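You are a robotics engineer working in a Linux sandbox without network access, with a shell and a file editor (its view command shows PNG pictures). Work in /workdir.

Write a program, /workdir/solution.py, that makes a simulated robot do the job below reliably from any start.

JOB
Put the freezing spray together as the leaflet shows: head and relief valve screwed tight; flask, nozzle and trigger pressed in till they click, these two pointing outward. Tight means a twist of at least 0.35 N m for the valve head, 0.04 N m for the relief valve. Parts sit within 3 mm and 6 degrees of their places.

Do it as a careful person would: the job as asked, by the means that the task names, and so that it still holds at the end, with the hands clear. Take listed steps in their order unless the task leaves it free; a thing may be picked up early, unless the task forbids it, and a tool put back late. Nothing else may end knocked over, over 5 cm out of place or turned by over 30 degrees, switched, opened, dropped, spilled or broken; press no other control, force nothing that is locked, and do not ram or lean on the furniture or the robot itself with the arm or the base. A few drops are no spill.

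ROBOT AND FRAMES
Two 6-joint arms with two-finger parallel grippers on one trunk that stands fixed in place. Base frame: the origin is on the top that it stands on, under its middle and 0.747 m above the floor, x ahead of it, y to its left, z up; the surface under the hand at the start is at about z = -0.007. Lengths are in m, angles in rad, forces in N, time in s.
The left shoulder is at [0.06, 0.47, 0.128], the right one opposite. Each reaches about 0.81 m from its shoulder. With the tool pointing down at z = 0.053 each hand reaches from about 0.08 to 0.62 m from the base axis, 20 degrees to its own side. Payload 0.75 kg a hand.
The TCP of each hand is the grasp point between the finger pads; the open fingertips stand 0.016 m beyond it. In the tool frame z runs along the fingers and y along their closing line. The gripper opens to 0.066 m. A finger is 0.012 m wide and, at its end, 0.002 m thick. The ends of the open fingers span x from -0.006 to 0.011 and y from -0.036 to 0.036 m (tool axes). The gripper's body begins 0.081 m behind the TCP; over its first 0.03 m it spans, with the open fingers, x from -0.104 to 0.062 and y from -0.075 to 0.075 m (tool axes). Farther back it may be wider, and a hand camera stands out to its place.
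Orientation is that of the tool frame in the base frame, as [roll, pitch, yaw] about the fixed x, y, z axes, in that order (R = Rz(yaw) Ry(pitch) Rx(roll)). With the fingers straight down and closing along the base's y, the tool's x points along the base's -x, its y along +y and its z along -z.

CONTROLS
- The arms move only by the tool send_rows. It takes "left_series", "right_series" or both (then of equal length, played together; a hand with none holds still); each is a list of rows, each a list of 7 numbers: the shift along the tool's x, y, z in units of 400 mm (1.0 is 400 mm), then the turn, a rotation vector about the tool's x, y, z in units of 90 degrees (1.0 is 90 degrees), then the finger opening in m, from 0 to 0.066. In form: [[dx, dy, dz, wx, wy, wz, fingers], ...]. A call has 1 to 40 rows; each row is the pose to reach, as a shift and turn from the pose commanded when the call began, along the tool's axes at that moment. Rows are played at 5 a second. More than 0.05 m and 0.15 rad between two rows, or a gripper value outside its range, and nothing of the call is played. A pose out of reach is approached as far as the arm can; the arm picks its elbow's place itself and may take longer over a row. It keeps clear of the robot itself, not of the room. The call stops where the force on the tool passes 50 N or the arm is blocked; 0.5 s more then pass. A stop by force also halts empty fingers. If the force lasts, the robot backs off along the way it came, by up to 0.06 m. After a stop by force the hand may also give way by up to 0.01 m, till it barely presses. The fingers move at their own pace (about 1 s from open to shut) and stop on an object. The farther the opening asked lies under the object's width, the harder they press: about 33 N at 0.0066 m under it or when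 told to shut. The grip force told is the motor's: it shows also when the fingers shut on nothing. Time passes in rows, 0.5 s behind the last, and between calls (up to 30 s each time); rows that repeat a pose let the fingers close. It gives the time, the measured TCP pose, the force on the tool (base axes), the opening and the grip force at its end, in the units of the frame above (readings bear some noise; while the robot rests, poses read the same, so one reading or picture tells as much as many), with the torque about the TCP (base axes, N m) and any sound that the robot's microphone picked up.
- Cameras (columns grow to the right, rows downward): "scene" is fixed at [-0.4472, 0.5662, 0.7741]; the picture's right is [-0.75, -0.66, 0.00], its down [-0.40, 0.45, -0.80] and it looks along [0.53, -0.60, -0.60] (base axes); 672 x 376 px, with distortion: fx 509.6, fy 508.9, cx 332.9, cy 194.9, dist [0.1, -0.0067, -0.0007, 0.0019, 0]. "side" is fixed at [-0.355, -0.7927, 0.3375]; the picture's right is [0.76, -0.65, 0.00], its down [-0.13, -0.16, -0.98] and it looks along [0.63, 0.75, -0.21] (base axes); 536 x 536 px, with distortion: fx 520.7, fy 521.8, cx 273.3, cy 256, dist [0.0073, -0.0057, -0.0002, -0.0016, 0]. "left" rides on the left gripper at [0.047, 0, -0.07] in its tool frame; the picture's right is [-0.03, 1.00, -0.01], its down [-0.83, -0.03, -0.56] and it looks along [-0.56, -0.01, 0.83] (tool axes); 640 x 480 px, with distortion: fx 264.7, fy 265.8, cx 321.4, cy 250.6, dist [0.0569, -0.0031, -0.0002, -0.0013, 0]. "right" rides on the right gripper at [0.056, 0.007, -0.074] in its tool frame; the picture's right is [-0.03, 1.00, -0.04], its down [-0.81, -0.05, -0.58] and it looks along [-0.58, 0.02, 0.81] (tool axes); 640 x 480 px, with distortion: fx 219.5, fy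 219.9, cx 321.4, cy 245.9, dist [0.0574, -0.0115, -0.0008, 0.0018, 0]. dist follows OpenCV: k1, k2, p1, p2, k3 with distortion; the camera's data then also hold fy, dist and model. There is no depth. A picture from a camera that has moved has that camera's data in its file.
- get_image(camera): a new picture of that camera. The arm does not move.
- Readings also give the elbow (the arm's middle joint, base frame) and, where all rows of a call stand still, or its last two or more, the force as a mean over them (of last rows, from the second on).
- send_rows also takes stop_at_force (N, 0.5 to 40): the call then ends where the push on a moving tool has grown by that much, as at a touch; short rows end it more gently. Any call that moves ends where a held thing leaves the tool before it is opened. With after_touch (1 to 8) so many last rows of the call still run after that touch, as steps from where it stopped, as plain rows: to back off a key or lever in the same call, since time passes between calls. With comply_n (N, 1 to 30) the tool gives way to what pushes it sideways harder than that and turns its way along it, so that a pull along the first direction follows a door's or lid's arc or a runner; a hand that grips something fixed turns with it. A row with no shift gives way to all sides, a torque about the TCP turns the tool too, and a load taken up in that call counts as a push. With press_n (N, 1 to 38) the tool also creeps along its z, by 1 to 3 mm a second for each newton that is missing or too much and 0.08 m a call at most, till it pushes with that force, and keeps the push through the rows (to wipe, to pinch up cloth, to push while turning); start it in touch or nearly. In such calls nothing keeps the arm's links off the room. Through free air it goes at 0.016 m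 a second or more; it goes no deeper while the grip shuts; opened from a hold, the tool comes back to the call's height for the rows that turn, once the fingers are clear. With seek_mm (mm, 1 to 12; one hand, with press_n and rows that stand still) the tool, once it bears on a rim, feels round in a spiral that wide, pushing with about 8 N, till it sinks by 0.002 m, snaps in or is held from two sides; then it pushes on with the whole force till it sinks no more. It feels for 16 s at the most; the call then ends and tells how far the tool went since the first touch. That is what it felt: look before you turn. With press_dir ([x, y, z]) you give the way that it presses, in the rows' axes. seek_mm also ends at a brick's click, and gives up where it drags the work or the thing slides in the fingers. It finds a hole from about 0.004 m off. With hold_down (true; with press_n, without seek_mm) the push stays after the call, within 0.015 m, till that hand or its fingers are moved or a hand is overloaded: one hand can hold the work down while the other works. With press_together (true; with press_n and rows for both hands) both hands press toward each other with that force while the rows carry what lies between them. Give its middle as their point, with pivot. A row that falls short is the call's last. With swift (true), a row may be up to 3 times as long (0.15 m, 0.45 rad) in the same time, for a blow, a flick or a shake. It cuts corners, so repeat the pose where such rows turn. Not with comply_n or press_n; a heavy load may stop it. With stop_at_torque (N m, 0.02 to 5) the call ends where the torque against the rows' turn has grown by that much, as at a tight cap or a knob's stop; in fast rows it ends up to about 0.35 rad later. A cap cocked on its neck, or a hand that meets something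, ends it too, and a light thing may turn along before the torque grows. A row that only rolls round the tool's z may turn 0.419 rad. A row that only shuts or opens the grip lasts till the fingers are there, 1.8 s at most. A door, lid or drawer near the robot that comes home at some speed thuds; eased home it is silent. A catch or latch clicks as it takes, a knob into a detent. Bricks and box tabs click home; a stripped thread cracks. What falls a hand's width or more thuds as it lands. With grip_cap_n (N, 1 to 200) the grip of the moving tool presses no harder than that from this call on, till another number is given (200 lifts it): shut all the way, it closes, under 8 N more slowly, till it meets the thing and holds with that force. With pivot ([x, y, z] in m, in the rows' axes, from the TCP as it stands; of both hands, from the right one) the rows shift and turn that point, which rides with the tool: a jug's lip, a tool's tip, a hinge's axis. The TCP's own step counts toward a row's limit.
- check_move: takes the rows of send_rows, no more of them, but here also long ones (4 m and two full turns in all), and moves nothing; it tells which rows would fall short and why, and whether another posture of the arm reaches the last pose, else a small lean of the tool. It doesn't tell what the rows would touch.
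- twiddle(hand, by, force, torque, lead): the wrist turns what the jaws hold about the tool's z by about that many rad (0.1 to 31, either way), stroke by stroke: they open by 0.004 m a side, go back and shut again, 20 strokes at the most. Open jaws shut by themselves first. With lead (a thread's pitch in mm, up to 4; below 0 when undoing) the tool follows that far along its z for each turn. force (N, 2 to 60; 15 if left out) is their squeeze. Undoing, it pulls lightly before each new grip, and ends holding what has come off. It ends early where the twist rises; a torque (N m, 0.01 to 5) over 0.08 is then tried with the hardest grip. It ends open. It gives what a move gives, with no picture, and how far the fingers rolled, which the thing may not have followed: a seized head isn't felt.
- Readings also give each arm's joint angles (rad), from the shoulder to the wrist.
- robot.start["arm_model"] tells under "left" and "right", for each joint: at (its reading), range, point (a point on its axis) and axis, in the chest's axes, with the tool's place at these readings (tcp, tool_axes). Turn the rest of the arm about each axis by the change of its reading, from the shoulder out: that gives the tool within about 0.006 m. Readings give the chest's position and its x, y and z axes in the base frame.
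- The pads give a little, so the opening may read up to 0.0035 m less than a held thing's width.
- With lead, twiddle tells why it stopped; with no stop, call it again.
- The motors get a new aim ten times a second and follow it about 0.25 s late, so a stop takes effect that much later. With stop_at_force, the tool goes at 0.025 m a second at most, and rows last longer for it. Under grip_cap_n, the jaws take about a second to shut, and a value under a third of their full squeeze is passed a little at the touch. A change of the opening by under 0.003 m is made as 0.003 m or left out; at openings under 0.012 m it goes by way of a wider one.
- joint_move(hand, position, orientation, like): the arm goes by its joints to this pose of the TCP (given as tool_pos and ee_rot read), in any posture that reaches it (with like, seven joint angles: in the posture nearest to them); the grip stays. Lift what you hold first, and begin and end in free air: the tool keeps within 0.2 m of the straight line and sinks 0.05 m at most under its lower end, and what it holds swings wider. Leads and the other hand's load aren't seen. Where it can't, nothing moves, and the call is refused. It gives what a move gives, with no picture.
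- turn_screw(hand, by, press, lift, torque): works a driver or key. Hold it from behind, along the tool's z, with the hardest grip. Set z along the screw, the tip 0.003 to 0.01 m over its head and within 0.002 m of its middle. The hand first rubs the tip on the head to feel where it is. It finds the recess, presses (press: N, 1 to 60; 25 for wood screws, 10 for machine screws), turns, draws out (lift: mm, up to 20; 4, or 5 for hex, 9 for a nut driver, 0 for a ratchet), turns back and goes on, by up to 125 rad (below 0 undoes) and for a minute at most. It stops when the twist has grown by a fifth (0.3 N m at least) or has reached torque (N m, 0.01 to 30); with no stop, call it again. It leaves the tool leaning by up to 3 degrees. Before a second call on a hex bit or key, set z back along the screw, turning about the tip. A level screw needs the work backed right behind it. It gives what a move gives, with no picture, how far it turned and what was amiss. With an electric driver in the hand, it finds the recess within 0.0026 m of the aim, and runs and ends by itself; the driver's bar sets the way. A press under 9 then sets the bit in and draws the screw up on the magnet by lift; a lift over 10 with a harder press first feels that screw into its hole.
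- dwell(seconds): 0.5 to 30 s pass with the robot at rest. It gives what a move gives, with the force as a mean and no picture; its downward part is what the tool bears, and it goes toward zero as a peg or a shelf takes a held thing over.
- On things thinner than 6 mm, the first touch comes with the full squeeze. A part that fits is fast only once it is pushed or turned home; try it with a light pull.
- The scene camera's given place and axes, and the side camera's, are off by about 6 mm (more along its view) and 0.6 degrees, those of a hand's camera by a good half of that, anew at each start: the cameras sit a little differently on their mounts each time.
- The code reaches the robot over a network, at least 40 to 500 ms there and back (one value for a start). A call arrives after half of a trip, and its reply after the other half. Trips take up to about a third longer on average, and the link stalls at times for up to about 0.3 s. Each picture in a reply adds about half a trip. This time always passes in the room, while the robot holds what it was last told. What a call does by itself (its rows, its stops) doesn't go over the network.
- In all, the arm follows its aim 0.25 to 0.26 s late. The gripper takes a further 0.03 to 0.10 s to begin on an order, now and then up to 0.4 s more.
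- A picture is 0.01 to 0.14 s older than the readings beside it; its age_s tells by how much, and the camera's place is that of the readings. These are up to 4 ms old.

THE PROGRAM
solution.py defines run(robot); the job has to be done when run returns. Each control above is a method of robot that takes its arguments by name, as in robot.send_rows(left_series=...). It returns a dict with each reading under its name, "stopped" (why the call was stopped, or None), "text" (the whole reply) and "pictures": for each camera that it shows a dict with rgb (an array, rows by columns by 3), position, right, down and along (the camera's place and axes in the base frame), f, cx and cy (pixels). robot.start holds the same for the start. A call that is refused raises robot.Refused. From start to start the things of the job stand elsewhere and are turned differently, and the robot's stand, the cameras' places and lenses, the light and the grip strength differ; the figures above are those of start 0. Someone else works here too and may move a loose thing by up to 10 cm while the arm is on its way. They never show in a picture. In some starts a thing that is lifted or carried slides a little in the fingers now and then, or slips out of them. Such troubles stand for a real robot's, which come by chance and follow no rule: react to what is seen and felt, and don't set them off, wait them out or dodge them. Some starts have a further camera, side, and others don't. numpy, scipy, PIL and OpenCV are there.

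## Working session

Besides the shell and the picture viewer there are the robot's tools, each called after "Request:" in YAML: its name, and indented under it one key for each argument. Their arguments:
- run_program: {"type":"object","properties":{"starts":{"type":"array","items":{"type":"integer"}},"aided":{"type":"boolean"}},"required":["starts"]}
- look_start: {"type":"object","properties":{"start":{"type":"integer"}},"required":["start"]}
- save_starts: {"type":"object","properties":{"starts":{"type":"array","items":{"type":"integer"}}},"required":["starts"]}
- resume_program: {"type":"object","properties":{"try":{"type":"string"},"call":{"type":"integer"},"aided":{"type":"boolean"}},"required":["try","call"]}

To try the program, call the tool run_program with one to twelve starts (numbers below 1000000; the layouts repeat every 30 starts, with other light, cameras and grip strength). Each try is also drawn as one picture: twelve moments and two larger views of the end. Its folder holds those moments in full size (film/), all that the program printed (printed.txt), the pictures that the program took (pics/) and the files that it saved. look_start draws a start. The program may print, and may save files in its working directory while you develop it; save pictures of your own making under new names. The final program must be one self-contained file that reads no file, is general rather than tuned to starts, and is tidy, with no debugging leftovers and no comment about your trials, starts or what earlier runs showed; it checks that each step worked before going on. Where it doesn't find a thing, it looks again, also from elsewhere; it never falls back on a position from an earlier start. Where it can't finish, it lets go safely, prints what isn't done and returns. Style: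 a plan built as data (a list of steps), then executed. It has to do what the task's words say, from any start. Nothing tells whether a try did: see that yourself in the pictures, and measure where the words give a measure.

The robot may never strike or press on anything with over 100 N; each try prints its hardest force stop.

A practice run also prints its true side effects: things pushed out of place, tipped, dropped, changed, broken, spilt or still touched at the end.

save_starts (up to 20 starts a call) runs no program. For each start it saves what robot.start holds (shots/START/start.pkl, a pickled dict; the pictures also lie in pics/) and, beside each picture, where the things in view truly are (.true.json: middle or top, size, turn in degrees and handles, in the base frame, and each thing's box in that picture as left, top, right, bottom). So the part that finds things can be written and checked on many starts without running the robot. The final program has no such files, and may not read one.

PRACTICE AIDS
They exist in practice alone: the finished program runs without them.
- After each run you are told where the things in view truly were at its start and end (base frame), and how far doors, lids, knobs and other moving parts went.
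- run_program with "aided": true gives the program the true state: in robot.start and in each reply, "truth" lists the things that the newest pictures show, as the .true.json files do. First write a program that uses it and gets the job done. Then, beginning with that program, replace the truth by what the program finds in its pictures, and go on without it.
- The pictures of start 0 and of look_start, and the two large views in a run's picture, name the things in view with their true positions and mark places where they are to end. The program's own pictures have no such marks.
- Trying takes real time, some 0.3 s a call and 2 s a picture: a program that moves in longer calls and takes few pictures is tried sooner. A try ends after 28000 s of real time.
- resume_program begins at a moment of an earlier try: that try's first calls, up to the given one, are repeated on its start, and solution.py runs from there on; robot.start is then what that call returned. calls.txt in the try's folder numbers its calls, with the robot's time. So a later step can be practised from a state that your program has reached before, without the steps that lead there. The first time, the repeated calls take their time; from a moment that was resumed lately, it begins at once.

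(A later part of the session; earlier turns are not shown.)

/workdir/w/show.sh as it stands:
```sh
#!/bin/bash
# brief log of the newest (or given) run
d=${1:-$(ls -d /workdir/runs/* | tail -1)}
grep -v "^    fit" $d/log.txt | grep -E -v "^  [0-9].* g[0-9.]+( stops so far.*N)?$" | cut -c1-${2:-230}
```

```bash
cd /workdir && cat lib/j_job.py
```

```text
# ---------------------------------------------------------------- the job

@dataclass(frozen=True)
class Thread:
    """How a part is screwed down."""

    pitch: float    # mm
    seated: float   # N m, the twists of two strokes together once it no longer runs freely
    tight: float    # the twist read once it is tight, with a margin for the wrist's friction
    push: float     # N, with which each hand bears down while it is tightened
    squeeze: float  # N, so that the fingers slip before the thread strips


THREADS = {"head": Thread(2, 0.4, 0.52, 12, 200), "valve": Thread(1, 0.22, 0.13, 5, 24)}
RESTING_PUSH = 6


class Job(Handler):
    """The steps that the plan is made of. Each can be tried again after a setback."""

    def __init__(self, robot):
        super().__init__(robot)
        self.holder, self.worker = self.arms

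    def survey(self):
        for arm in self.arms:
            arm.anchor()
            back = frame([0.22, np.clip(arm.pose[1, 3], -0.4, 0.4), 0.24], arm.pose[:3, :3])
            arm.move(back, arm.station(*PARKED))
        self.find(*SEARCH_ORDER)
        side = self.things["stand"].pose[1, 3] - self.things["flask"].pose[1, 3]
        self.holder, self.worker = sorted(self.arms, key=lambda arm: arm.sign * side)

    def set_foot(self):
        """Stand the foot on a free spot that both hands reach well."""
        foot = self.things["foot"]
        if not foot.parent:
            self.find("foot")
        self.make_way(None)
        relief = self.world.relief(None, foot)
        level = self.world.table.pose[2, 3]

        def cost(spot):
            at = np.array([[*spot, level]])
            stretch = sum(max(norm(spot - arm.tool.shoulder[:2]) - easy, 0) ** 2
                          for arm, easy in ((self.worker, 0.45), (self.holder, 0.47))) / 0.03 ** 2
            crowding = sum(weight * (relief.lack(at, margin)[0] > 0.002)
                           for margin, weight in ((0.055, 100), (0.06, 2), (0.07, 1)))
            low = [self.things[name] for name in ("ring", "valve", "head") if self.things[name].parent]
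            crowding += sum(ramp(norm(spot - thing.pose[:2, 3]), 0.125, 0.085) * 4 for thing in low)
            return stretch + crowding + ((spot[0] - 0.14) / 0.06) ** 2

        best = min(map(np.array, product(np.arange(0.09, 0.2, 0.005), np.arange(-0.08, 0.08, 0.005))),
                   key=cost)
        if foot.parent is self.world.table and cost(foot.pose[:2, 3]) < cost(best) + 1.1:
            self.mounted = ["foot"]
        else:
            self.spot.nominal = frame([*best, 0])
            self.mount("foot")

    def fetch(self, name):
        """Have a part in the hand on its side of the table."""
        thing = self.things[name]
        lost = [other for other in (name, "foot") if not self.things[other].parent]
        if lost:
            self.find(*lost)
        arm = self.worker if name in RESTS else self.holder
        if name == "foot":
            arm = max(self.arms, key=lambda arm: (thing.parent is arm.tool, arm.sign * thing.pose[1, 3]))
        if arm is self.steadying:
            self.release()
        self.make_way(arm)
        if thing.parent is not arm.tool:
            self.pick(arm, name)
        return arm

    def mount(self, name):
        part, arm = PARTS[name], self.fetch(name)
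        self.place(arm, name)
        self.let_go(arm, name)
        if part.clicks and not self.clicked:
            self.push_home(arm, name)
        if not (part.clicks and self.clicked):
            if self.inspect(arm, name):
                self.things[name].parent = None
                raise Setback(f"the {name} does not show in its place")
            if name == "ring":
                self.bed_ring(arm)
            if part.clicks or name != "foot" and self.misplaced(name, part.thread):
                raise Setback(f"the {name} has not gone home")
        else:
            self.fasten(name)
            self.inspect(arm, name)
        self.mounted.append(name)

    def fasten(self, name):
        thing = self.things[name]
        seat = turned(frame(self.seat(name)[:3, 3]), bearing(thing.local[:3, 0]))
        thing.tie(seat, spread([0.3, 0.3, 0.5], [0.4, 0.4, np.inf]))

    def level_hand(self, back):
        """The holding hand level with the sleeve, this far back from it."""
        centre = self.world.body(self.things["flask"]).world(73 * Z)
        yaw = bearing(centre - self.holder.tool.shoulder)
        return frame(centre, pointing(yaw, 86 * DEG)) @ frame(-back * Z)

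    def steady(self):
        """Take the sleeve from the side and press it down, which keeps the flask from turning."""
        arm = self.holder
        if not self.steadying:
            self.make_way(None)
            arm.grip(WIDE_OPEN)
            arm.anchor(arm.joints_for(shifted(self.level_hand(0.11), 0.13 * Z)))
            self.steadying = arm
            arm.move(self.level_hand(0.07))
            self.look(arm, *self.mounted)
            arm.settle(self.level_hand(0.055), leeway=FAIR)
            self.look(arm, *self.mounted)
        arm.move(self.level_hand(0), step=0.01)
        arm.settle(self.level_hand(0), leeway=FAIR)
        arm.grip(0)
        if abs(arm.tool.opening - PARTS["sleeve"].width * self.world.mm) > 0.005:
            self.release()
            raise Setback("the fingers missed the sleeve")
        arm.bear(RESTING_PUSH)
        self.things["foot"].loosen(spread([1.5, 1.5, 0], 0))

    def release(self):
        arm = self.steadying
        if arm:
            arm.bear(0)
            arm.grip(WIDE_OPEN)
            back = arm.pose @ frame(-0.07 * Z)
            arm.move(back, step=0.015)
            arm.move(shifted(back @ frame(-0.04 * Z), 0.13 * Z))
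            arm.anchor(arm.joints_for(arm.station(*PARKED)))
            self.steadying = None

    def stroke_start(self):
        """Quarter turns from this yaw keep the working hand's camera off the holding hand."""
        return (45 + 25 * self.worker.sign) * DEG

    def over_axis(self, name, yaw, clear=0.0):
        """The working hand with its own axis on that of a mounted part."""
        return self.hand_at(self.things[name].pose, PARTS[name].tips + clear, yaw) @ frame(TIPS * X)

    def come_over(self, name, yaw):
        """Bring the open working hand down round a mounted part."""
        arm = self.worker
        arm.fingers = self.gape(name)
        self.travel(arm, arm.within_reach(self.over_axis(name, yaw, 55)))
        self.things[name].loosen(spread([0.5, 0.5, 1], [0.5, 0.5, 3]))
        self.look(arm, *self.mounted)
        arm.settle(self.over_axis(name, yaw, 35), leeway=FAIR)
        self.look(arm, *self.mounted)
        arm.move(self.over_axis(name, yaw, 2), step=0.01)

    def line_up(self, name, yaw):
        """Swing the opened fingers back round a mounted part, and centre them on it."""
        arm = self.worker
        if not arm.fingers:
            arm.roll(wrap(arm.inward + arm.swing(arm.pose) - yaw), self.gape(name), grip_cap_n=200)
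        self.things["foot"].loosen(spread([1, 1, 0], 0))
        self.things["head"].loosen(spread(0.2, [0, 0, 5]))
        self.things[name].loosen(spread([0, 0, 0.3], 0))
        self.look(arm, *self.mounted)
        arm.settle(self.over_axis(name, yaw), leeway=spread([1.2, 1.2, 1.5], 1.3))

    def turn(self, name, angle):
        """Grip a part, turn it clockwise, and tell the twist that it then takes."""
        arm = self.worker
        arm.roll(angle, 0, grip_cap_n=THREADS[name].squeeze)
        if abs(arm.tool.opening - PARTS[name].width * self.world.mm) > 0.0045:
            raise Setback(f"the fingers missed the {name}")
        self.things[name].nominal = turned(self.things[name].nominal, -angle)
        return arm.reading("wrist_torque")[2]

    def screw(self, name):
        """Run a part down by quarter turns. The lightly held flask turns along once it is seated."""
        thing, thread, yaw = self.things[name], THREADS[name], self.stroke_start()
        if name in self.mounted:
            self.come_over(name, yaw)
        else:
            self.place(self.fetch(name), name, yaw)
            self.let_go(self.worker, name)
            self.mounted.append(name)
        twist = 0.0
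        for stroke in range(18):
            self.line_up(name, yaw)
            before, twist = twist, self.turn(name, np.pi / 2)
            lead = min(thread.pitch / 4 * MM, (thing.local - self.seat(name))[2, 3])
            thing.nominal = shifted(thing.nominal, -lead * Z)
            if (before + twist > thread.seated or stroke > 15) and self.tighten(name, yaw):
                thing.loosen(spread([0.5, 0.5, 2], [1, 1, 0]))
                self.fasten(name)
                return
        raise Setback(f"the {name} does not come tight")

    def tighten(self, name, yaw):
        """Bear down with both hands, turn a seated part in small steps, and tell if it is tight."""
        arm, thread = self.worker, THREADS[name]
        self.line_up(name, yaw)
        self.turn(name, 0)
        self.holder.bear(max(thread.push, RESTING_PUSH))
        arm.bear(thread.push)
        tight = any(self.turn(name, 2 * DEG) > thread.tight for _ in range(20))
        self.holder.bear(RESTING_PUSH)
        arm.grip(self.gape(name), grip_cap_n=200)
        return tight

    def face(self):
        """Turn the whole spray by its head, so that the pegs stand clear of the holding hand."""
        arm, head, yaw = self.worker, self.things["head"], self.stroke_start()
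        for _ in range(4):
            self.travel(arm, arm.within_reach(self.over_axis("head", yaw, 60)))
            self.things["foot"].loosen(spread([1.5, 1.5, 0], 0))
            if not self.world.search(head, [arm.view()], head.parent, all_turns(head.pose),
                                     spread([3, 3, 0], [0, 0, 16]), spread([2, 2, 1], [1, 1, 10])):
                raise Setback("the pegs do not show")
            self.fasten("head")
            angle = (bearing(head.pose[:3, 0]) - bearing(self.holder.pose[:3, 1])) % np.pi
            if abs(np.sin(angle)) < 0.4:
                return
            self.come_over("head", yaw)
            self.holder.bear(0)
            strokes = int(angle / 1.75) + 1
            for _ in range(strokes):
                self.line_up("head", yaw)
                self.turn("head", angle / strokes)
            arm.grip(WIDE_OPEN)
            self.holder.bear(RESTING_PUSH)
        raise Setback("the spray does not turn")

    def snug(self):
        """Make sure that pressing on the pegs has not loosened the head."""
        axis = self.things["head"].pose[:3, 0]
        yaw = bearing(axis * np.sign(axis[0]))
        self.come_over("head", yaw)
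        if not self.tighten("head", yaw):
            raise Setback("the head does not come tight")

    def finish(self):
        self.park(self.worker)
        self.release()
        self.things["foot"].loosen(spread([1.5, 1.5, 0], 0))
        names = ("head", "valve", "trigger", "nozzle")
        unseen = self.inspect(self.worker, *names)
        self.park(self.worker)
        amiss = [name for name in names if name in unseen or self.misplaced(name)]
        if amiss:
            raise Setback("not seen in place: " + ", ".join(amiss))

    def recover(self):
        """After a setback, bring the hands up into free air and look for what is lost."""
        for arm in self.arms:
            if arm is self.steadying or self.parked(arm):
                continue
            arm.anchor()
            load = self.load(arm)
            if load and arm.tool.opening < min(PARTS[load.name].width * self.world.mm / 3, 0.004):
                load.parent = None
            if not self.load(arm):
                arm.grip(max(arm.fingers, arm.tool.opening + 0.012 * (not arm.fingers)), grip_cap_n=200)
            self.travel(arm, shifted(arm.pose, max(0.17 - arm.pose[2, 3], 0.01) * Z))
            if self.lost():
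                self.locate(self.lost(), [arm.view()])

    def give_up(self):
        """Put back what is held, and take the hands away."""
        for arm in self.arms:
            load = self.load(arm)
            if load:
                goal = self.source @ inverse(load.local)
                self.travel(arm, shifted(goal, (0.11 if load.name == "tube" else 0.03) * Z))
                self.clicked = False
                self.sink(arm, goal)
                arm.grip(self.gape(load.name))
                load.put(self.world.table, inverse(self.world.table.pose) @ load.pose, ROUGH)
        self.make_way(None)
        self.release()


PLAN = [
    ("find the parts", Job.survey),
    ("stand the foot where both hands reach it", Job.set_foot),
    ("press the flask into the foot", Job.mount, "flask"),
    ("slide the sleeve over the flask", Job.mount, "sleeve"),
    ("lay the seal ring round the neck", Job.mount, "ring"),
    ("hang the dip tube into the flask", Job.mount, "tube"),
    ("set the valve head on the neck", Job.mount, "head"),
    ("hold the spray steady", Job.steady),
    ("screw the valve head tight", Job.screw, "head"),
    ("screw the relief valve on tight", Job.screw, "valve"),
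    ("turn the pegs clear of the holding hand", Job.face),
    ("press the trigger on, pointing outward", Job.mount, "trigger"),
    ("press the nozzle on, pointing outward", Job.mount, "nozzle"),
    ("check that the valve head is still tight", Job.snug),
    ("clear the hands and check the spray", Job.finish),
]
TRIES = 4


def attempt(job, action, *arguments):
    """Carry out an action; tell what went wrong, if anything did."""
    try:
        action(job, *arguments)
    except Setback as setback:
        return str(setback)
    return None


def execute(job, plan):
    for number, (title, *step) in enumerate(plan):
        for _ in range(TRIES):
            trouble = attempt(job, *step)
            if not trouble:
                break
            print(f"Setback ({title}): {trouble}")
            attempt(job, Job.recover)
        else:
            attempt(job, Job.give_up)
            print("Not done: " + "; ".join(title for title, *_ in plan[number:]))
            return
    print("The spray is put together.")


def run(robot):
    execute(Job(robot), PLAN)
```

```bash
cd /workdir && cat lib/h_arm.py
```

```text
# ---------------------------------------------------------------- the arms

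class Setback(Exception):
    """A step did not go as planned."""


def pointing(yaw, tilt=0.0):
    """The tool's axes with the camera facing yaw and the fingers tilted that way from down."""
    return rot(Z * yaw) @ rot(-Y * tilt) @ np.diag([-1.0, 1.0, -1.0])


TIPS = np.array([3, 0, 16.8]) * MM
FINE, FAIR, ROUGH = spread([0.5, 0.5, 1.5], 0.8), spread([0.9, 0.9, 1.5], 1), spread([2, 2, 3], 1.5)
WIDE_OPEN = 0.066


class Arm:
    """Moves a hand to true poses, aiming past each joint's sag and friction."""

    FRICTION = np.array([2.4, 13, 6, 2, 2.8, 2]) * 1e-3
    SCATTER = np.array([1.2, 2.5, 4, 0.8, 2.2, 1.2]) * 1e-3
    STIFFNESS = np.array([200, 290, 450, 60, 60, 20])
    REACH = 0.59

    def __init__(self, job, side):
        self.job, self.side = job, side
        self.tool = job.world.tools[side]
        self.aim, self.fingers = self.tool.joints, WIDE_OPEN
        self.bias = np.zeros(6)
        self.sign = np.sign(self.tool.shoulder[1])
        self.inward = -self.sign * np.pi / 2

    @property
    def pose(self):
        return self.tool.pose

    def reading(self, name):
        return np.array(self.job.reply[f"{self.side}_{name}"])

    def station(self, x, y, z):
        """The hand looking down and inward, with y counted toward its own side."""
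        return frame([x, self.sign * y, z], pointing(self.inward))

    def swing(self, pose):
        """How far the hand is turned from facing inward."""
        return wrap(bearing(pose[:3, 1]) - np.pi / 2 - self.inward)

    def within_reach(self, pose):
        """The pose, drawn toward the shoulder if the arm would be stretched there."""
        wrist = apply(pose, -0.2 * Z) - self.tool.shoulder
        excess = norm(wrist[:2]) - np.sqrt(max(self.REACH ** 2 - wrist[2] ** 2, 0))
        return shifted(pose, -max(excess, 0) * unit(wrist * [1, 1, 0]))

    def joints_for(self, goal):
        joints = self.tool.joints_for(goal)
        if joints is None:
            raise Setback(f"the {self.side} arm does not reach")
        return joints

    def aim_for(self, joints, change, force=0.0):
        """The aim that leaves the joints here after a change, pressing down with a force."""
        lift = self.tool.linkage.forward(joints)[1][2]
        lever = abs(lift[1])
        sag = np.array([0, 0.06 * lever - 0.006, 0.016 * lever, 0, 0, 0]) + self.bias
        friction = self.FRICTION + np.array([0, 0.018 * (lever - 0.3), 0, 0, 0, 0])
        sense = np.sign(change) * (abs(change) > 0.0005)
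        return joints - sag + sense * friction - lift * force / self.STIFFNESS

    def send(self, aims, **options):
        """Play joint aims as rows."""
        for first in range(0, len(aims), 40):
            back = inverse(self.tool.linkage.forward(self.aim)[0])
            steps = [back @ self.tool.linkage.forward(aim)[0] for aim in aims[first:first + 40]]
            rows = [np.r_[s[:3, 3] / 0.4, rotvec(s[:3, :3]) / (np.pi / 2), self.fingers].tolist()
                    for s in steps]
            reply = self.job.call("send_rows", **{self.side + "_series": rows}, **options)
            self.aim = aims[first + len(rows) - 1]
            if reply["stopped"]:
                self.aim = self.tool.joints
                raise Setback(reply["stopped"])
            if "out of reach" in reply["text"]:
                self.anchor()
                raise Setback(f"the {self.side} arm fell short")

    def anchor(self, joints=None):
        """Give the arm an absolute aim where it stands, so that later rows start from a known one."""
        joints = self.tool.joints if joints is None else joints
        self.aim = self.aim_for(joints, joints - self.tool.joints)
        pose = self.tool.linkage.forward(self.aim)[0]
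        self.job.call("joint_move", hand=self.side, position=pose[:3, 3].tolist(),
                      orientation=Rotation.from_matrix(pose[:3, :3]).as_euler("xyz").tolist(),
                      like=np.insert(self.aim, 2, 0).tolist())

    def move(self, *goals, step=0.033):
        """Go through the goals along straight lines."""
        aims, pose, joints = [], self.pose, self.tool.joints
        for goal in goals:
            way = twist_between(pose, goal)
            count = int(max(norm(way[:3]) / step, norm(way[3:]) / 0.11)) + 1
            for i in range(count):
                passing = self.within_reach(nudged(pose, way * (i + 1) / count))
                before, joints = joints, self.joints_for(passing)
                aims.append(self.aim_for(joints, (joints - before) * count))
            pose = goal
        self.send(aims + aims[-1:] * 2)

    def correction(self, goal, lever, leeway):
        """A small joint change toward the goal by as few joints as will do, and the miss."""
        reach, weights = self.pose[:3, :3] @ lever, 1 / leeway[:, None]
        miss = (weights * carried(twist_between(self.pose, goal)[:, None], reach))[:, 0]
        slopes = weights * carried(self.tool.jacobian, reach)
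        options = []
        for moving in product((0, 1), repeat=6):
            used = slopes * moving
            change = np.linalg.lstsq(used, miss, rcond=1e-3)[0]
            options.append((norm(used @ change - miss) ** 2 + np.sum((used * self.SCATTER) ** 2) / 2,
                            change))
        return min(options, key=lambda option: option[0])[1], norm(miss)

    def settle(self, goal, lever=TIPS, leeway=FINE):
        """Ease the hand onto a goal, minding most the point at this lever in the tool's axes."""
        if self.correction(goal, lever, spread(6, 2))[1] > 1:
            self.move(goal, step=0.02)
        for _ in range(8):
            change, miss = self.correction(goal, lever, leeway)
            if miss < 1.2 or not change.any():
                return
            joints = self.tool.joints + change
            self.send([self.aim_for(joints, change)] * 2)
            self.bias = np.clip(self.bias + 0.3 * (self.tool.joints - joints), -0.012, 0.012)

    def creep(self, goal, force=0.0):
        joints = self.joints_for(goal)
        self.send([self.aim_for(joints, joints - self.tool.joints, force)] * 2)

    def bear(self, force):
        """Press down where the hand stands."""
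        down = np.linalg.lstsq(self.tool.jacobian, np.r_[-0.005 * Z, 0, 0, 0], rcond=1e-2)[0]
        self.send([self.aim_for(self.tool.joints, down, force)] * 3)

    def grip(self, opening, **options):
        """Set the fingers, and let the arm stop pressing."""
        self.fingers = float(np.clip(opening, 0, WIDE_OPEN))
        self.send([self.aim_for(self.tool.joints, np.zeros(6))] * 4, **options)

    def roll(self, angle, opening, **options):
        """Set the fingers, then turn the last joint alone, clockwise as seen from the wrist."""
        lead = [self.aim] * (0 if opening == self.fingers else 2)
        sense = np.sign(self.tool.jacobian[3:, 5] @ self.pose[:3, 2]) * np.eye(6)[5]
        shares = np.linspace(0, angle, int(abs(angle) / 0.33) + 2)[1:]
        self.fingers = opening
        self.send(lead + [self.aim + sense * share for share in (*shares, angle)], **options)

    def view(self):
        data = self.job.robot.get_image(camera=self.side)["pictures"][self.side]
        return View(self.job.world.cameras[self.side], self.job.reply, data)
```

```bash
cd /workdir && cat lib/c_shapes.py lib/g_world.py
```

```text
# ---------------------------------------------------------------- the things (mm)
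# Each has its origin at the foot of its axis. Solids called "rough" only hide and hinder.

PEG_OFFSET, RIM = 16.9, 127
RESTS = {"ring": (-75, -31, 15.9), "valve": (-5, -35, 8), "tube": (-50.3, 40, 11.85),
         "nozzle": (55.3, -35.1, 30), "trigger": (55.3, 40, 58)}


def peg(colour, x):
    return Lathe(colour, [(0, 36.5), (6.35, 36.5), (6.35, 39.2), (3.35, 39.2), (3.35, 47.3),
                          (1.9, 48.75), (0, 48.75)], (x, 0, 0))


SHAPES = {
    "foot": Shape(
        Lathe("black", [(0, 0), (49.45, 0), (49.45, 4.6), (30.6, 8), (30.6, 25.9), (24.2, 25.9),
                        (24.2, 8), (0, 8)], creases=(4, 5))),
    "flask": Shape(
        Lathe("mirror", [(0, 0), (22.4, 0), (23.9, 2.3), (23.9, 102), (0, 104)]),
        Lathe("steel", [(0, 103.5), (23.9, 103.5), (22.8, 104.9), (16.85, 104.9),
                        (16.85, 125.2), (14.2, 127), (13, 127), (11.8, 125.8), (11.8, 105),
                        (0, 105)], creases=(7,))),
    "sleeve": Shape(
        Lathe("blue", [(24.6, 0), (27.65, 0), (27.65, 75), (24.6, 75)], creases=(2, 3),
              hollow=True)),
    "ring": Shape(
        Lathe("orange", [(17.45, 0), (23.3, 0), (23.3, 4.5), (17.45, 4.5)], hollow=True)),
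    "tube": Shape(
        Lathe("brass", [(0, 0), (3, 0), (3, 92.7), (15.1, 92.7), (15.1, 95.2), (6.4, 95.2),
                        (6.4, 105), (0, 105)], creases=(6,))),
    "head": Shape(
        Lathe("black", [(0, 0), (25.5, 0), (25.8, 36.5), (0, 36.5)], creases=(2,)),
        peg("brass", PEG_OFFSET), peg("red", -PEG_OFFSET),
        Lathe("steel", [(0, 36.5), (2.9, 36.5), (2.9, 43.1), (1.9, 44.1), (0, 44.1)])),
    "valve": Shape(
        Lathe("rough", [(0, 0), (6.45, 0), (6.45, 12.8), (8.8, 12.8), (8.8, 26.9), (0, 26.9)]),
        rod("green", 7.4, 27.2, 30.8)),
    "nozzle": Shape(
        rod("brass", 6.8, 0, 20.8), rod("brass", 2.7, 19.8, 30.4),
        Lathe("brass", [(0, 2), (2.7, 2), (2.7, 48.1), (4.7, 48.1), (4.7, 56.8), (1.5, 64.3),
                        (0, 64.3)], (0, 0, 32.4), X)),
    "trigger": Shape(
        rod("red", 6.9, 0, 22),
        prism("red", [(2, 13.7), (20.2, 13.7), (20.9, 21.2), (2, 21.2)], 11.3),
        prism("red", [(17.2, 13.7), (20.9, 21.2), (25.9, 15.5), (38.5, -50), (33.7, -50)], 11.3)),
    "stand": Shape(
        box("white", (-110, 110), (-65, 65), (0, 8)),
        rod("white", 15.9, 7, 104.3, (-50.3, 40, 0)),
        rod("white", 6, 7, 30, (55.3, -35.1, 0)), rod("white", 6, 7, 58, (55.3, 40, 0)),
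        box("white", (92.7, 98.2), (-43.2, -27), (7, 59.8)),
        *(box("white", (x - 3.8, x + 3.8), (-56.8, -7.6), (7, 15.9)) for x in (-86.8, -62.6))),
}

SQUASHED = {
    "foot": Shape(oval("black", (49.45, 34.6), (0, 4.6)),
                  oval("rough", (30.6, 21.4), (4, 25.9))),
    "ring": Shape(oval("orange", (25.5, 19.8), (0, 4.5), 0.94)),
}

TRUNK_SHAPE = Shape(rod("rough", 52, 0, 45), rod("rough", 40, 0, 112),
                    *(rod("rough", 19, 0, 150 + 40 * i, (-13 * i, 0, 0)) for i in range(6)))
SHOULDER_SHAPE = Shape(rod("rough", 70, -128, 0))

FINGER_SECTIONS = [((-1.3, 8.6), (-0.1, 1.55), 16.8), ((-16.2, 16.6), (4.05, 20), -24),
                   ((-26, 28), (6.5, 25), -49), ((-26, 29), (7, 30), -85)]


@lru_cache(maxsize=None)
def gripper_shape(opening):
    """The hand in its tool frame, at an opening in mm."""
    fingers = [Block(colour, [(x, side * (y + opening / 2), z)
                              for xs, ys, z in FINGER_SECTIONS[i:i + 2] for x in xs for y in ys])
               for side in (-1, 1) for i, colour in enumerate(("black", "rough", "rough"))]
    return Shape(*fingers, box("rough", (-40, 40), (-75, 75), (-160, -81)),
                 box("rough", (-125, -40), (-25, 25), (-160, -85)))


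# ---------------------------------------------------------------- the scene

TRUNK = Body(TRUNK_SHAPE, np.eye(4))


class Thing(Node):
    """A part of the spray, or the stand. It has no parent while its place is unknown."""

    def __init__(self, belief, name):
        super().__init__(belief)
        self.name = name
        self.round = name not in ("head", "nozzle", "trigger", "stand")

    @property
    def shape(self):
        squashed = self.name in SQUASHED and isinstance(self.parent, Tool)
        return (SQUASHED if squashed else SHAPES)[self.name]


class Camera(Node):
    """A hand's camera. The dark grey fingers show how it sits, and what colour cast it has."""

    def __init__(self, belief, tool, data):
        picture, hand = Picture(data), tool.body(np.eye(4))
        super().__init__(belief, tool, inverse(tool.stated) @ picture.stated, spread(2.6, 0.2))
        slopes = -carried(self.local_slopes(), -self.local[:3, 3])
        prior = slopes @ belief.cov @ slopes.T + np.diag(spread(0.15, 0.1) ** 2)
        fit = Fit(picture, self.local, hand, (), prior)
        if fit.support > 0.6:
            belief.update(slopes, prior, fit.information, fit.pull)
        points = np.vstack([(solid.points + solid.points.mean(0)) / 2
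                            for solid in hand.shape.solids if solid.colour == "black"])
        rgb = remap(picture.rgb, picture.project(apply(inverse(self.local), hand.world(points))))
        grey = rgb[rgb.sum(1) <= np.percentile(rgb.sum(1), 70)].mean(0) + 1
        self.cast = np.clip(grey / grey.mean(), 0.8, 1.2)


class View:
    """A hand camera's picture with the readings at which it was taken."""

    def __init__(self, camera, reply, data):
        self.camera, self.reply, self.picture = camera, reply, Picture(data, camera.cast)


class World:
    """The places of the things and of the hands, kept up to date from the hands' pictures."""

    SIGHT = 0.42

    def __init__(self, start):
        self.belief = belief = Belief()
        self.size = belief.add([0.04])
        self.table = Node(belief, None, frame(-0.005 * Z))
        self.things = {name: Thing(belief, name) for name in SHAPES}
        self.tools = {side: Tool(belief, side, start) for side in ("left", "right")}
        self.cameras = {side: Camera(belief, tool, start["pictures"][side])
                        for side, tool in self.tools.items()}

    @property
    def scale(self):
        return 0.97 * np.exp(self.belief.mean[self.size[0]])

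    @property
    def mm(self):
        """A millimetre of the shapes, in metres."""
        return self.scale * MM

    def read(self, reply):
        for tool in self.tools.values():
            tool.read(reply)

    def body(self, thing, pose=None):
        return Body(thing.shape, thing.pose if pose is None else pose, self.scale)

    def bodies(self, *but):
        return [self.body(thing) for thing in self.things.values()
                if thing.parent and thing not in but]

    def screens(self, thing):
        return [TRUNK, *(tool.body() for tool in self.tools.values()), *self.bodies(thing)]

    def patch(self, view, camera, body, slack=0.0):
        """The pixels round a body; none if it is out of sight."""
        middle = apply(inverse(camera), body.world(body.shape.middle))
        reach = (view.picture.focal[0] * (body.shape.radius * body.factor + slack) / middle[2]
                 if middle[2] > 0.01 and norm(middle) < self.SIGHT else 0)
        (left, top), (right, bottom) = (np.clip(view.picture.project(middle) + side, 0, 2000)
                                        .astype(int) for side in (-reach, reach))
        return view.picture.rgb[top:bottom, left:right]

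    def fit(self, thing, view):
        """Fit the thing's outline near where it is believed to be; None if it is out of sight."""
        self.read(view.reply)
        camera, body = view.camera, self.body(thing)
        if not self.patch(view, camera.pose, body).size:
            return None
        ray = body.pose[:3, 3] - camera.pose[:3, 3]
        slopes = thing.slopes() - carried(camera.slopes(), ray)
        slopes[:3, self.size[0]] -= ray
        prior = slopes @ self.belief.cov @ slopes.T + self.model_error(body, ray)
        fit = Fit.best(view.picture, camera.pose, body, self.screens(thing), prior)
        fit.slopes = slopes
        return fit

    @staticmethod
    def model_error(body, ray):
        """What a fit may be off by because the shape and its blurred edges are not quite true."""
        blur = np.hypot(0.1, 0.7 * norm(ray))
        error = np.diag(spread(blur, blur / body.shape.radius / DEG) ** 2)
        error[:3, :3] += np.outer(ray, ray) * (blur / body.shape.radius) ** 2
        return error

    def observe(self, thing, view, least=0.5):
        """Learn from a view that should show this share of a thing; tell how far it bears it out."""
        fit = self.fit(thing, view)
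        if not fit or fit.seen < least or fit.length < 30:
            return 0.0
        if fit.support > 0.5:
            self.belief.update(fit.slopes, fit.prior, fit.information, fit.pull)
        return fit.support - 0.5

    def lead(self, thing, view, places, span):
        """The pose within span of any of the places that a view bears out best, and how well."""
        self.read(view.reply)
        camera, screens = view.camera.pose, self.screens(thing)
        twists, found = (2 * SCATTER[:256] - 1) * span, []
        for place in places:
            body = self.body(thing, place)
            patch = self.patch(view, camera, body, span[0])[::2, ::2]
            if not all(likeness(colour, patch).sum() > 1
                       for colour in set(thing.shape.colours) - {"rough"}):
                continue
            outline = Outline(view.picture, camera, body, screens)
            if len(outline.index) > max(0.5 * outline.whole, 10):
                scores = edge_scores(view.picture, camera, outline, place[:3, 3], twists, 2)
                found.append((scores.max(), nudged(place, twists[scores.argmax()])))
        prior = np.diag(spread([3, 3, 6], [2, 2, 0.1 if thing.round else 8]) ** 2)
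        fits = [Fit(view.picture, camera, self.body(thing, pose), screens, prior)
                for _, pose in sorted(found, key=lambda item: -item[0])[:6]]
        return max([(fit.support * ramp(fit.seen, 0, 0.7), fit.body.pose) for fit in fits],
                   key=lambda item: item[0], default=(0.0, None))

    def search(self, thing, views, parent, places, span, sigmas):
        """Put the thing near the one of the places that all views together bear out best."""
        leads = [self.lead(thing, view, places, span) for view in views]
        before = self.belief.copy()
        best = 0.22, thing.parent, thing.nominal, before
        for i in np.argsort([-score for score, _ in leads])[:4]:
            if leads[i][0] < 0.5 or best[0] > 0.9:
                break
            place = inverse(parent.pose) @ leads[i][1]
            thing.put(parent, place, sigmas)
            order = sorted(range(len(views)), key=lambda j: abs(j - i))
            merit = sum(self.observe(thing, views[j]) for j in order)
            if merit > best[0]:
                best = merit, parent, place, self.belief.copy()
            self.belief.restore(before)
        _, thing.parent, thing.nominal, belief = best
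        self.belief.restore(belief)
        return belief is not before

    def locate(self, thing, views):
        """Search the views for a thing that stands on the table or on the stand."""
        name, stand, level = thing.name, self.things["stand"], self.table.pose[2, 3]
        turn = [0, 0, 0 if thing.round else 16]
        span, sigmas = spread([27, 27, 0], turn), spread([15, 15, 0.3], turn)
        if thing is stand:
            span = spread([22, 22, 0], [0, 0, 8])
            places = [pose @ frame(-np.multiply(RESTS[guide], [1, 1, 0]) * self.mm)
                      for guide in ("ring", "valve") if self.things[guide].parent is self.table
                      for pose in all_turns(frame([*self.things[guide].pose[:2, 3], level]), 24)]
            if stand.parent:
                places += [shifted(stand.pose, [x, y, 0])
                           for x, y in product(np.linspace(-0.08, 0.08, 5), repeat=2)]
        elif name in ("tube", "nozzle", "trigger"):
            rest = stand.pose @ frame(np.multiply(RESTS[name], self.mm))
            places = all_turns(rest, 1 if thing.round else 12) if stand.parent else []
            sigmas = spread([8, 8, 1], [3, 3, turn[2]])
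        else:
            tiles = [frame([x, y, level]) for x in np.arange(-0.08, 0.45, 0.05)
                     for y in np.arange(-0.5, 0.51, 0.05)]
            if name in RESTS:
                tiles, sigmas[2] = [shifted(tile, 0.01 * Z) for tile in tiles], 0.006
            elif stand.parent:
                tiles = [tile for tile in tiles if not self.floor_under(tile)]
            places = [pose for tile in tiles for pose in all_turns(tile, 1 if thing.round else 12)]
        return self.search(thing, views, self.table, places, span, sigmas)

    def floor_under(self, pose, rim=np.zeros((1, 3))):
        """How high the stand's plate or bars lie under a rim of points at a pose, in mm."""
        stand = self.body(self.things["stand"])
        points = stand.local(apply(pose, rim * self.mm)) * [1, 1, 0]
        return max([top for top in (8, 15.9)
                    if stand.shape.blocks(points + (top - 1) * Z, points + (top + 1) * Z).any()],
                   default=0)

    def relief(self, tool, *but):
        """What stands in a hand's way."""
        robot = [TRUNK]
        for other in self.tools.values():
            robot += [Body(SHOULDER_SHAPE, frame(other.shoulder))] + [other.body()] * (other is not tool)
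        return Relief(robot + self.bodies(*but), self.table.pose[2, 3])


class Relief:
    """How high things stand over each spot of the table."""

    CELL, CELLS = 0.002, 700

    def __init__(self, bodies, floor):
        heights = np.full((self.CELLS, self.CELLS), floor, np.float32)
        solids = [body.world(solid.points) for body in bodies for solid in body.shape.solids]
        for points in sorted(solids, key=lambda points: points[:, 2].max()):
            cv2.fillConvexPoly(heights, cv2.convexHull(self.cells(points)), points[:, 2].max())
        self.widened = {0: heights}

    def cells(self, points):
        return np.clip(points[:, :2] / self.CELL + self.CELLS / 2, 0, self.CELLS - 1).astype(np.int32)

    def lack(self, points, margin):
        """How far each point would have to rise to top everything within a margin of it."""
        if margin not in self.widened:
            size = 2 * round(margin / self.CELL) + 1
            disc = cv2.getStructuringElement(cv2.MORPH_ELLIPSE, (size, size))
            self.widened[margin] = cv2.dilate(self.widened[0], disc)
        column, row = self.cells(points).T
        return self.widened[margin][row, column] - points[:, 2]
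```

```bash
cd /workdir && ls runs | tail -12; cat w/sh.sh w/lg.sh; cat w/dev.py
```

```text
039_start1
040_start1
041_start1
042_start1
043_start17
043_start19
043_start22
043_start26
043_start28
043_start29
043_start6
043_start7
#!/bin/bash
# compact log: sh.sh run [width]
/workdir/w/show.sh /workdir/runs/$1 400 | sed -E 's/ z\[[^>]*>//; s/ T \[[^]]*\]//; s/ F \[[^]]*\]//; s/ +/ /g; s/the (right|left) tool went since the first touch//; s/; the commanded pose is now the measured one//' | awk '/^turn/{printf "%s ",$4; t=1; next} /^true *$/{next} /^search [a-z]* 8 True/{next} {if(t)print ""; t=0; print}' | grep -v "^true [a-z]*\[[^]]*\]y[-0-9]*t[0-9]*$" | cut -c1-${2:-130}
#!/bin/bash
# lg.sh run from to  (call numbers)
awk -v a=$2 -v b=$3 '/^  [0-9]/{n=$1} n>=a&&n<=b' /workdir/runs/$1/log.txt | sed -E 's/ T \[[^]]*\]//; s/\{position[^}]*\}//; s/ +/ /g' | cut -c1-${4:-170}


# ======== development wrapper (not part of the final program)
import os,pickle,time,traceback
cv2.setNumThreads(1)
np.set_printoptions(precision=1,suppress=True,linewidth=220)
NAMES=dict(foot='spray foot',flask='spray flask',sleeve='insulating sleeve',ring='seal ring',tube='dip tube',head='valve head',valve='relief valve',nozzle='spray nozzle',trigger='spray trigger',stand='spray parts stand')
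TRUTH={}; LOG=[]; TILES=[]; FITS=[]; _out=open('log.txt','w')
def say(*a): _out.write(' '.join(str(x) for x in a)+'\n'); _out.flush()
_print=print
def print(*a): say('##',*a); _print(*a)
def tpose(n):
    T=TRUTH; k=T['spray flask']['size'][2]/.127 if 'spray parts stand' not in T else T['spray parts stand']['size'][0]/.22
    t=T[NAMES[n]]; R=rot(Z*(t.get('yaw',0)+(180 if n=='trigger' else 0))*DEG)
    z=t['foot_top_z'][0] if 'foot_top_z' in t else t['top_z']-.0045*k
    return frame(np.r_[t['centre'][:2],z+(.05*k if n=='trigger' else 0)]+R@X*k*dict(nozzle=-.0285,trigger=-.0155).get(n,0),R)
def tile(fit,label='',S=200):
    o=fit.outline()
    if o is None: return None
    lo,hi=o.pixels.min(0),o.pixels.max(0); c=(lo+hi)/2; s=S*.7/max((hi-lo).max(),30)
    im=cv2.warpAffine(fit.picture.rgb[...,::-1].clip(0,255).astype(np.uint8),np.array([[s,0,S/2-s*c[0]],[0,s,S/2-s*c[1]]]),(S,S),flags=cv2.INTER_CUBIC); im=(255*(im/255)**.8).astype(np.uint8)
    for u in o.pixels: cv2.circle(im,tuple(int(v) for v in ((u-c)*s+S/2)*8),6,(255,255,0),-1,cv2.LINE_AA,3)
    im=im[::-1,::-1].copy()
    for col,t in(((0,0,0),3),((0,255,255),1)): cv2.putText(im,f'{label} {fit.support:.2f} s{fit.seen:.1f} m{fit.surprise:.1f}',(2,12),0,.4,col,t)
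    return im
class Short(dict):
    def __repr__(s): return f"<{s['name'].split()[-1]} {s['centre']} y{s.get('yaw')} t{s.get('tilt')} z{s.get('foot_top_z',s.get('top_z'))}>"
class Spy:
    def __init__(s,r): s.r=r; s.start=r.start; s.Refused=r.Refused; s.note(r.start,'start',{})
    def note(s,r,name,kw):
        TRUTH.update({t['name']:Short(t) for t in r.get('truth',[])}); LOG.append(dict(r,call=name,kw=kw,pictures={c:{**p,'rgb':None} for c,p in r.get('pictures',{}).items()}))
    def __getattr__(s,name):
        def f(**kw):
            r=getattr(s.r,name)(**kw); s.note(r,name,kw)
            if 'time' in r:
                h=kw.get('hand') or('left' if 'left_series' in kw else 'right'); o={a:(len(b) if "series" in a else np.round(b,3).tolist()) for a,b in kw.items() if "hand" not in kw}
                extra=[l for l in r['text'].split('\n') if not l.startswith(('time','left_','right_','chest','left joints','right joints')) and l.strip()]
                say(f"  {CALL0[0]+len(LOG)-1} t{r['time']} {name.replace('send_rows','')}{h[0] if 'hand' in kw else ''}",str(o).replace('_series','').replace("'",''),np.array(r[h+'_tool_pos'])*1000,'F',r[h+'_ft_force'],'T',r[h+'_wrist_torque'],f"op{r[h+'_opening']*1000:.1f} g{r[h+'_gripper_force']}",*extra)
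            return r
        return f
_fit=World.fit; QUIET=[0]
def _logged(self,thing,view):
    f=_fit(self,thing,view)
    if f and not QUIET[0] and f.seen>.2 and f.length>30:
        label=f"{view.n}{view.camera.parent.side[0]} {thing.name}"
        say(f'    fit {label} sup{f.support:.2f} seen{f.seen:.2f} len{f.length:.0f} m{f.surprise:.1f}',f.twist/spread(1,1))
        key=lambda b:next((k for k,s in SHAPES.items() if s is b.shape),None) or next((k+'*' for k,s in SQUASHED.items() if s is b.shape),None) or ('trunk' if b.shape is TRUNK_SHAPE else next(round(t.opening/MM,1) for t in self.tools.values() if t.body().shape is b.shape))
        FITS.append(dict(n=view.n,side=view.camera.parent.side,cast=view.camera.cast,camera=f.camera,prior=f.prior,bodies=[(key(b),b.pose,b.factor/MM) for b in(f.body,*f.screens)],support=f.support,held=isinstance(thing.parent,Tool)))
        if f.support<.55 or f.surprise>4:
            t=tile(f,label)
            if t is not None: TILES.append(t)
    return f
World.fit=_logged
def _wrap(cls,name,before=None,after=None):
    g=getattr(cls,name)
    def f(*a,**k):
        if before: before(*a,**k)
        r=g(*a,**k)
        if after: after(r,*a,**k)
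        return r
    setattr(cls,name,f)
def _q(v): QUIET[0]=v
_wrap(World,'search',lambda *a:_q(1),lambda r,w,t,V,*a:(_q(0),say('search',t.name,len(V),r,t.pose[:3,3]*1000,f'{bearing(t.pose[:3,0])/DEG:.0f}',TRUTH.get(NAMES[t.name]))))
_wrap(View,'__init__',after=lambda r,v,*a:setattr(v,'n',len(LOG)-1))
_wrap(Handler,'sink',after=lambda r,j,a,g:say('sink left',f'{r*1000:.1f}',j.clicked))
_wrap(Handler,'pick',after=lambda r,j,a,n:say('in hand',n,f'swing {a.swing(a.pose)/DEG:.0f}',(j.world.body(j.things[n],j.things[n].local).world(PARTS[n].tips*Z)-TIPS)*1000,j.things[n].local[:2,2]/DEG,f'op {a.tool.opening*1000-PARTS[n].width*j.world.scale:.1f}'))
_wrap(Job,'turn',after=lambda r,j,n,a:say('turn',n,f'{a/DEG:.0f}: {r*100:.0f} hold {j.holder.reading("ft_force")[2]:.0f}',rel(n),TRUTH.get('spray foot','')))
_wrap(Handler,'inspect',after=lambda r,j,a,*N:say('seen',*[f"{n}{(j.things[n].local-j.seat(n))[:3,3]*1000}t{np.arccos(min(j.things[n].local[2,2],1))/DEG:.0f} / {rel(n)}" for n in N if n!='foot'],r or ''))
def _ringlog(r,j,a,*N):
    t=j.things['ring']
    if 'ring' in N and isinstance(t.parent,Tool) and TRUTH:
        c=np.array(TRUTH['seal ring']['corners']); n=unit(np.cross(c[2]-c[0],c[3]-c[1])); say('ring est',(t.pose-j.things['flask'].pose)[:3,3]*1000,t.pose[:2,2]/DEG,'true',(tpose('flask')[:3,3]-TRUTH['seal ring']['centre'])*-1000-2.2*Z,n[:2]*np.sign(n[2])/DEG)
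_wrap(Handler,'look',after=_ringlog)
def rel(n):
    """true pose of a part on its carrier"""
    try:
        k=TRUTH['spray parts stand']['size'][0]/.22; L=inverse(tpose(PARTS[n].on))@tpose(n)
        return f"{n}{L[:3,3]*1000-np.array(PARTS[n].seat)*k}y{wrap(bearing(L[:3,0])-bearing(PARTS[n].seat))/DEG:.0f}t{TRUTH[NAMES[n]].get('tilt',0)}"
    except KeyError: return ''
def _nodes(j): w=j.world; return [None,w.table,j.spot,*w.things.values(),*w.tools.values(),*[t.parent for t in w.tools.values()],*w.cameras.values()]
def _plain(o): return {k:v for k,v in vars(o).items() if isinstance(v,(int,float,str,np.ndarray,np.generic)) or k in('mounted','strokes','twists')}
CALL0=[0]; START0=[None]
def checkpoint(j,name):
    w=j.world; N=_nodes(j); n=CALL0[0]+len(LOG)-1; A=[None,*j.arms]
    pickle.dump(dict(call=n,belief=(w.belief.mean,w.belief.cov),nodes=[(N.index(x.parent),_plain(x)) for x in N[1:]],arms=[_plain(a) for a in j.arms],job=_plain(j),roles={k:A.index(getattr(j,k)) for k in('holder','worker','steadying')},truth={k:dict(v) for k,v in TRUTH.items()},reply={k:v for k,v in j.reply.items() if k!='pictures'}),open(f'ck_{name}.pkl','wb'))
    if not os.path.exists('start.pkl'): pickle.dump(START0[0] or j.robot.start,open('start.pkl','wb'))
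    return n
def restore(robot,run,step):
    d=pickle.load(open(f'/workdir/runs/{run}/ck_{step}.pkl','rb')); robot.start=START0[0]=pickle.load(open(f'/workdir/runs/{run}/start.pkl','rb')); j=Job(robot); j.reply=d['reply']; w=j.world; N=_nodes(j); CALL0[0]=d['call']
    w.belief.mean,w.belief.cov=d['belief']; vars(j).update(d['job']); TRUTH.update({k:Short(v) for k,v in d['truth'].items()})
    for x,(p,v) in zip(N[1:],d['nodes']): x.parent=N[p]; vars(x).update(v)
    for a,v in zip(j.arms,d['arms']): vars(a).update(v)
    for k,i in d['roles'].items(): setattr(j,k,[None,*j.arms][i])
    return j
_attempt=attempt; T0=time.time()
def attempt(job,action,*a):
    i=next((i for i,s in enumerate(PLAN) if s[1:]==(action,*a)),None)
    if os.path.exists('/workdir/STOP') or os.path.exists('STOP'): raise RuntimeError('stopped by hand')
    n=checkpoint(job,i) if i is not None and not os.path.exists(f'ck_{i}.pkl') else CALL0[0]+len(LOG)-1
    say(f'== {i} {action.__name__}',*a,f'call {n} real {time.time()-T0:.0f} k {job.world.scale:.3f}')
    r=_attempt(job,action,*a)
    if TRUTH and i is not None and i>1: say('true',*[rel(n) for n in(a or job.mounted[1:]*(i>12))])
    return r
_run=run
def run(robot):
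    t0=time.time(); c0=time.process_time()
    try: _run(Spy(robot))
    except Exception: say(traceback.format_exc()); print("CRASH",traceback.format_exc()[-200:])
    finally:
        print(f'{len(LOG)} calls, {time.time()-t0:.0f} s, cpu {time.process_time()-c0:.0f} s'); pickle.dump(LOG,open('log.pkl','wb')); pickle.dump(FITS,open('fits.pkl','wb'))
        for j in range(0,len(TILES),60):
            tl=TILES[j:j+60]
            while len(tl)%10: tl.append(0*tl[0])
            cv2.imwrite(f'fits{j//60}.jpg',np.vstack([np.hstack(tl[i:i+10]) for i in range(0,len(tl),10)]),[1,92])
```

```bash
cd /workdir && w/sh.sh 043_start6 170 | tail -32
```

```text
seen trigger[-0.3 0.1 0.1]t0 / trigger[-0.2 -0.4 -0.6]y-2t0 
== 12 mount nozzle call 573 real 2283 k 0.957
in hand nozzle swing 13 [-0.4 -0. 1.1] [ 1.6 -0.3] op -1.0
sink left 5.2 False
 606 t1133.7 {press_n: 8, seek_mm: 3, right: 3} [138. 23.1 175.4] op4.4 g33.1 : [-0.0001, 0.0009, -0.0057] heard: snap stopped in row 3 (right hand): it sank and bears ag
seen nozzle[-0.1 0.3 0.7]t0 / nozzle[-0.4 -1.3 0.2]y-11t4 
== 13 snug call 613 real 2424 k 0.957
-2 13 10 11 18 15 40 48 54 
true flask[0. 0. 0.3]y-103t0 sleeve[-0.4 0.9 -0.2]y-83t1 ring[ 1. 2.6 -0.4]y-66t0 tube[0.9 0.4 0.9]y-9t0 head[ 0. 0. -0.2]y-79t0 valve[0. 0. 0.8]y10t0 trigger[-0.6 -0.7 0
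== 14 finish call 637 real 2522 k 0.958
seen head[-0.1 0.2 -0.6]t0 / head[ -17. 64.9 -108.2]y17t99 valve[ 0.1 -0. 0.4]t0 / valve[ 1.1 26.4 -18.2]y-4t99 trigger[0. 0.1 0.2]t0 / trigger[ 0.8 -0.2 18.4]y0t99 nozzl
true flask[ -3.6 -55.8 4.3]y162t99 sleeve[ -1.3 4.3 -20.2]y22t99 ring[-11.3 39.6 -51.4]y170t0 tube[ -5.2 22.2 -24.1]y4t99 head[ -17. 64.9 -108.2]y17t99 valve[ 1.1 26.4 -1
## Setback (clear the hands and check the spray): not seen in place: head, valve, trigger, nozzle
== None recover call 652 real 2661 k 0.958
== 14 finish call 652 real 2661 k 0.958
seen head[-0.1 0.2 -0.6]t0 / head[ -17. 64.9 -108.2]y17t99 valve[ 0.1 -0. 0.4]t0 / valve[ 1.1 26.4 -18.2]y-4t99 trigger[0. 0.1 0.2]t0 / trigger[ 0.8 -0.2 18.4]y0t99 nozzl
true flask[ -3.6 -55.8 4.3]y162t99 sleeve[ -1.3 4.3 -20.2]y22t99 ring[-11.3 39.6 -51.4]y170t0 tube[ -5.2 22.2 -24.1]y4t99 head[ -17. 64.9 -108.2]y17t99 valve[ 1.1 26.4 -1
## Setback (clear the hands and check the spray): not seen in place: head, valve, trigger, nozzle
== None recover call 659 real 2675 k 0.958
== 14 finish call 659 real 2675 k 0.958
seen head[-0.1 0.2 -0.6]t0 / head[ -17. 64.9 -108.2]y17t99 valve[ 0.1 -0. 0.4]t0 / valve[ 1.1 26.4 -18.2]y-4t99 trigger[0. 0.1 0.2]t0 / trigger[ 0.8 -0.2 18.4]y0t99 nozzl
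true flask[ -3.6 -55.8 4.3]y162t99 sleeve[ -1.3 4.3 -20.2]y22t99 ring[-11.3 39.6 -51.4]y170t0 tube[ -5.2 22.2 -24.1]y4t99 head[ -17. 64.9 -108.2]y17t99 valve[ 1.1 26.4 -1
## Setback (clear the hands and check the spray): not seen in place: head, valve, trigger, nozzle
== None recover call 666 real 2689 k 0.958
== 14 finish call 666 real 2689 k 0.958
seen head[-0.1 0.2 -0.6]t0 / head[ -17. 64.9 -108.2]y17t99 valve[ 0.1 -0. 0.4]t0 / valve[ 1.1 26.4 -18.2]y-4t99 trigger[0. 0.1 0.2]t0 / trigger[ 0.8 -0.2 18.4]y0t99 nozzl
true flask[ -3.6 -55.8 4.3]y162t99 sleeve[ -1.3 4.3 -20.2]y22t99 ring[-11.3 39.6 -51.4]y170t0 tube[ -5.2 22.2 -24.1]y4t99 head[ -17. 64.9 -108.2]y17t99 valve[ 1.1 26.4 -1
## Setback (clear the hands and check the spray): not seen in place: head, valve, trigger, nozzle
== None recover call 673 real 2703 k 0.958
== None give_up call 673 real 2703 k 0.958
## Not done: clear the hands and check the spray
## 674 calls, 2703 s, cpu 126 s
```

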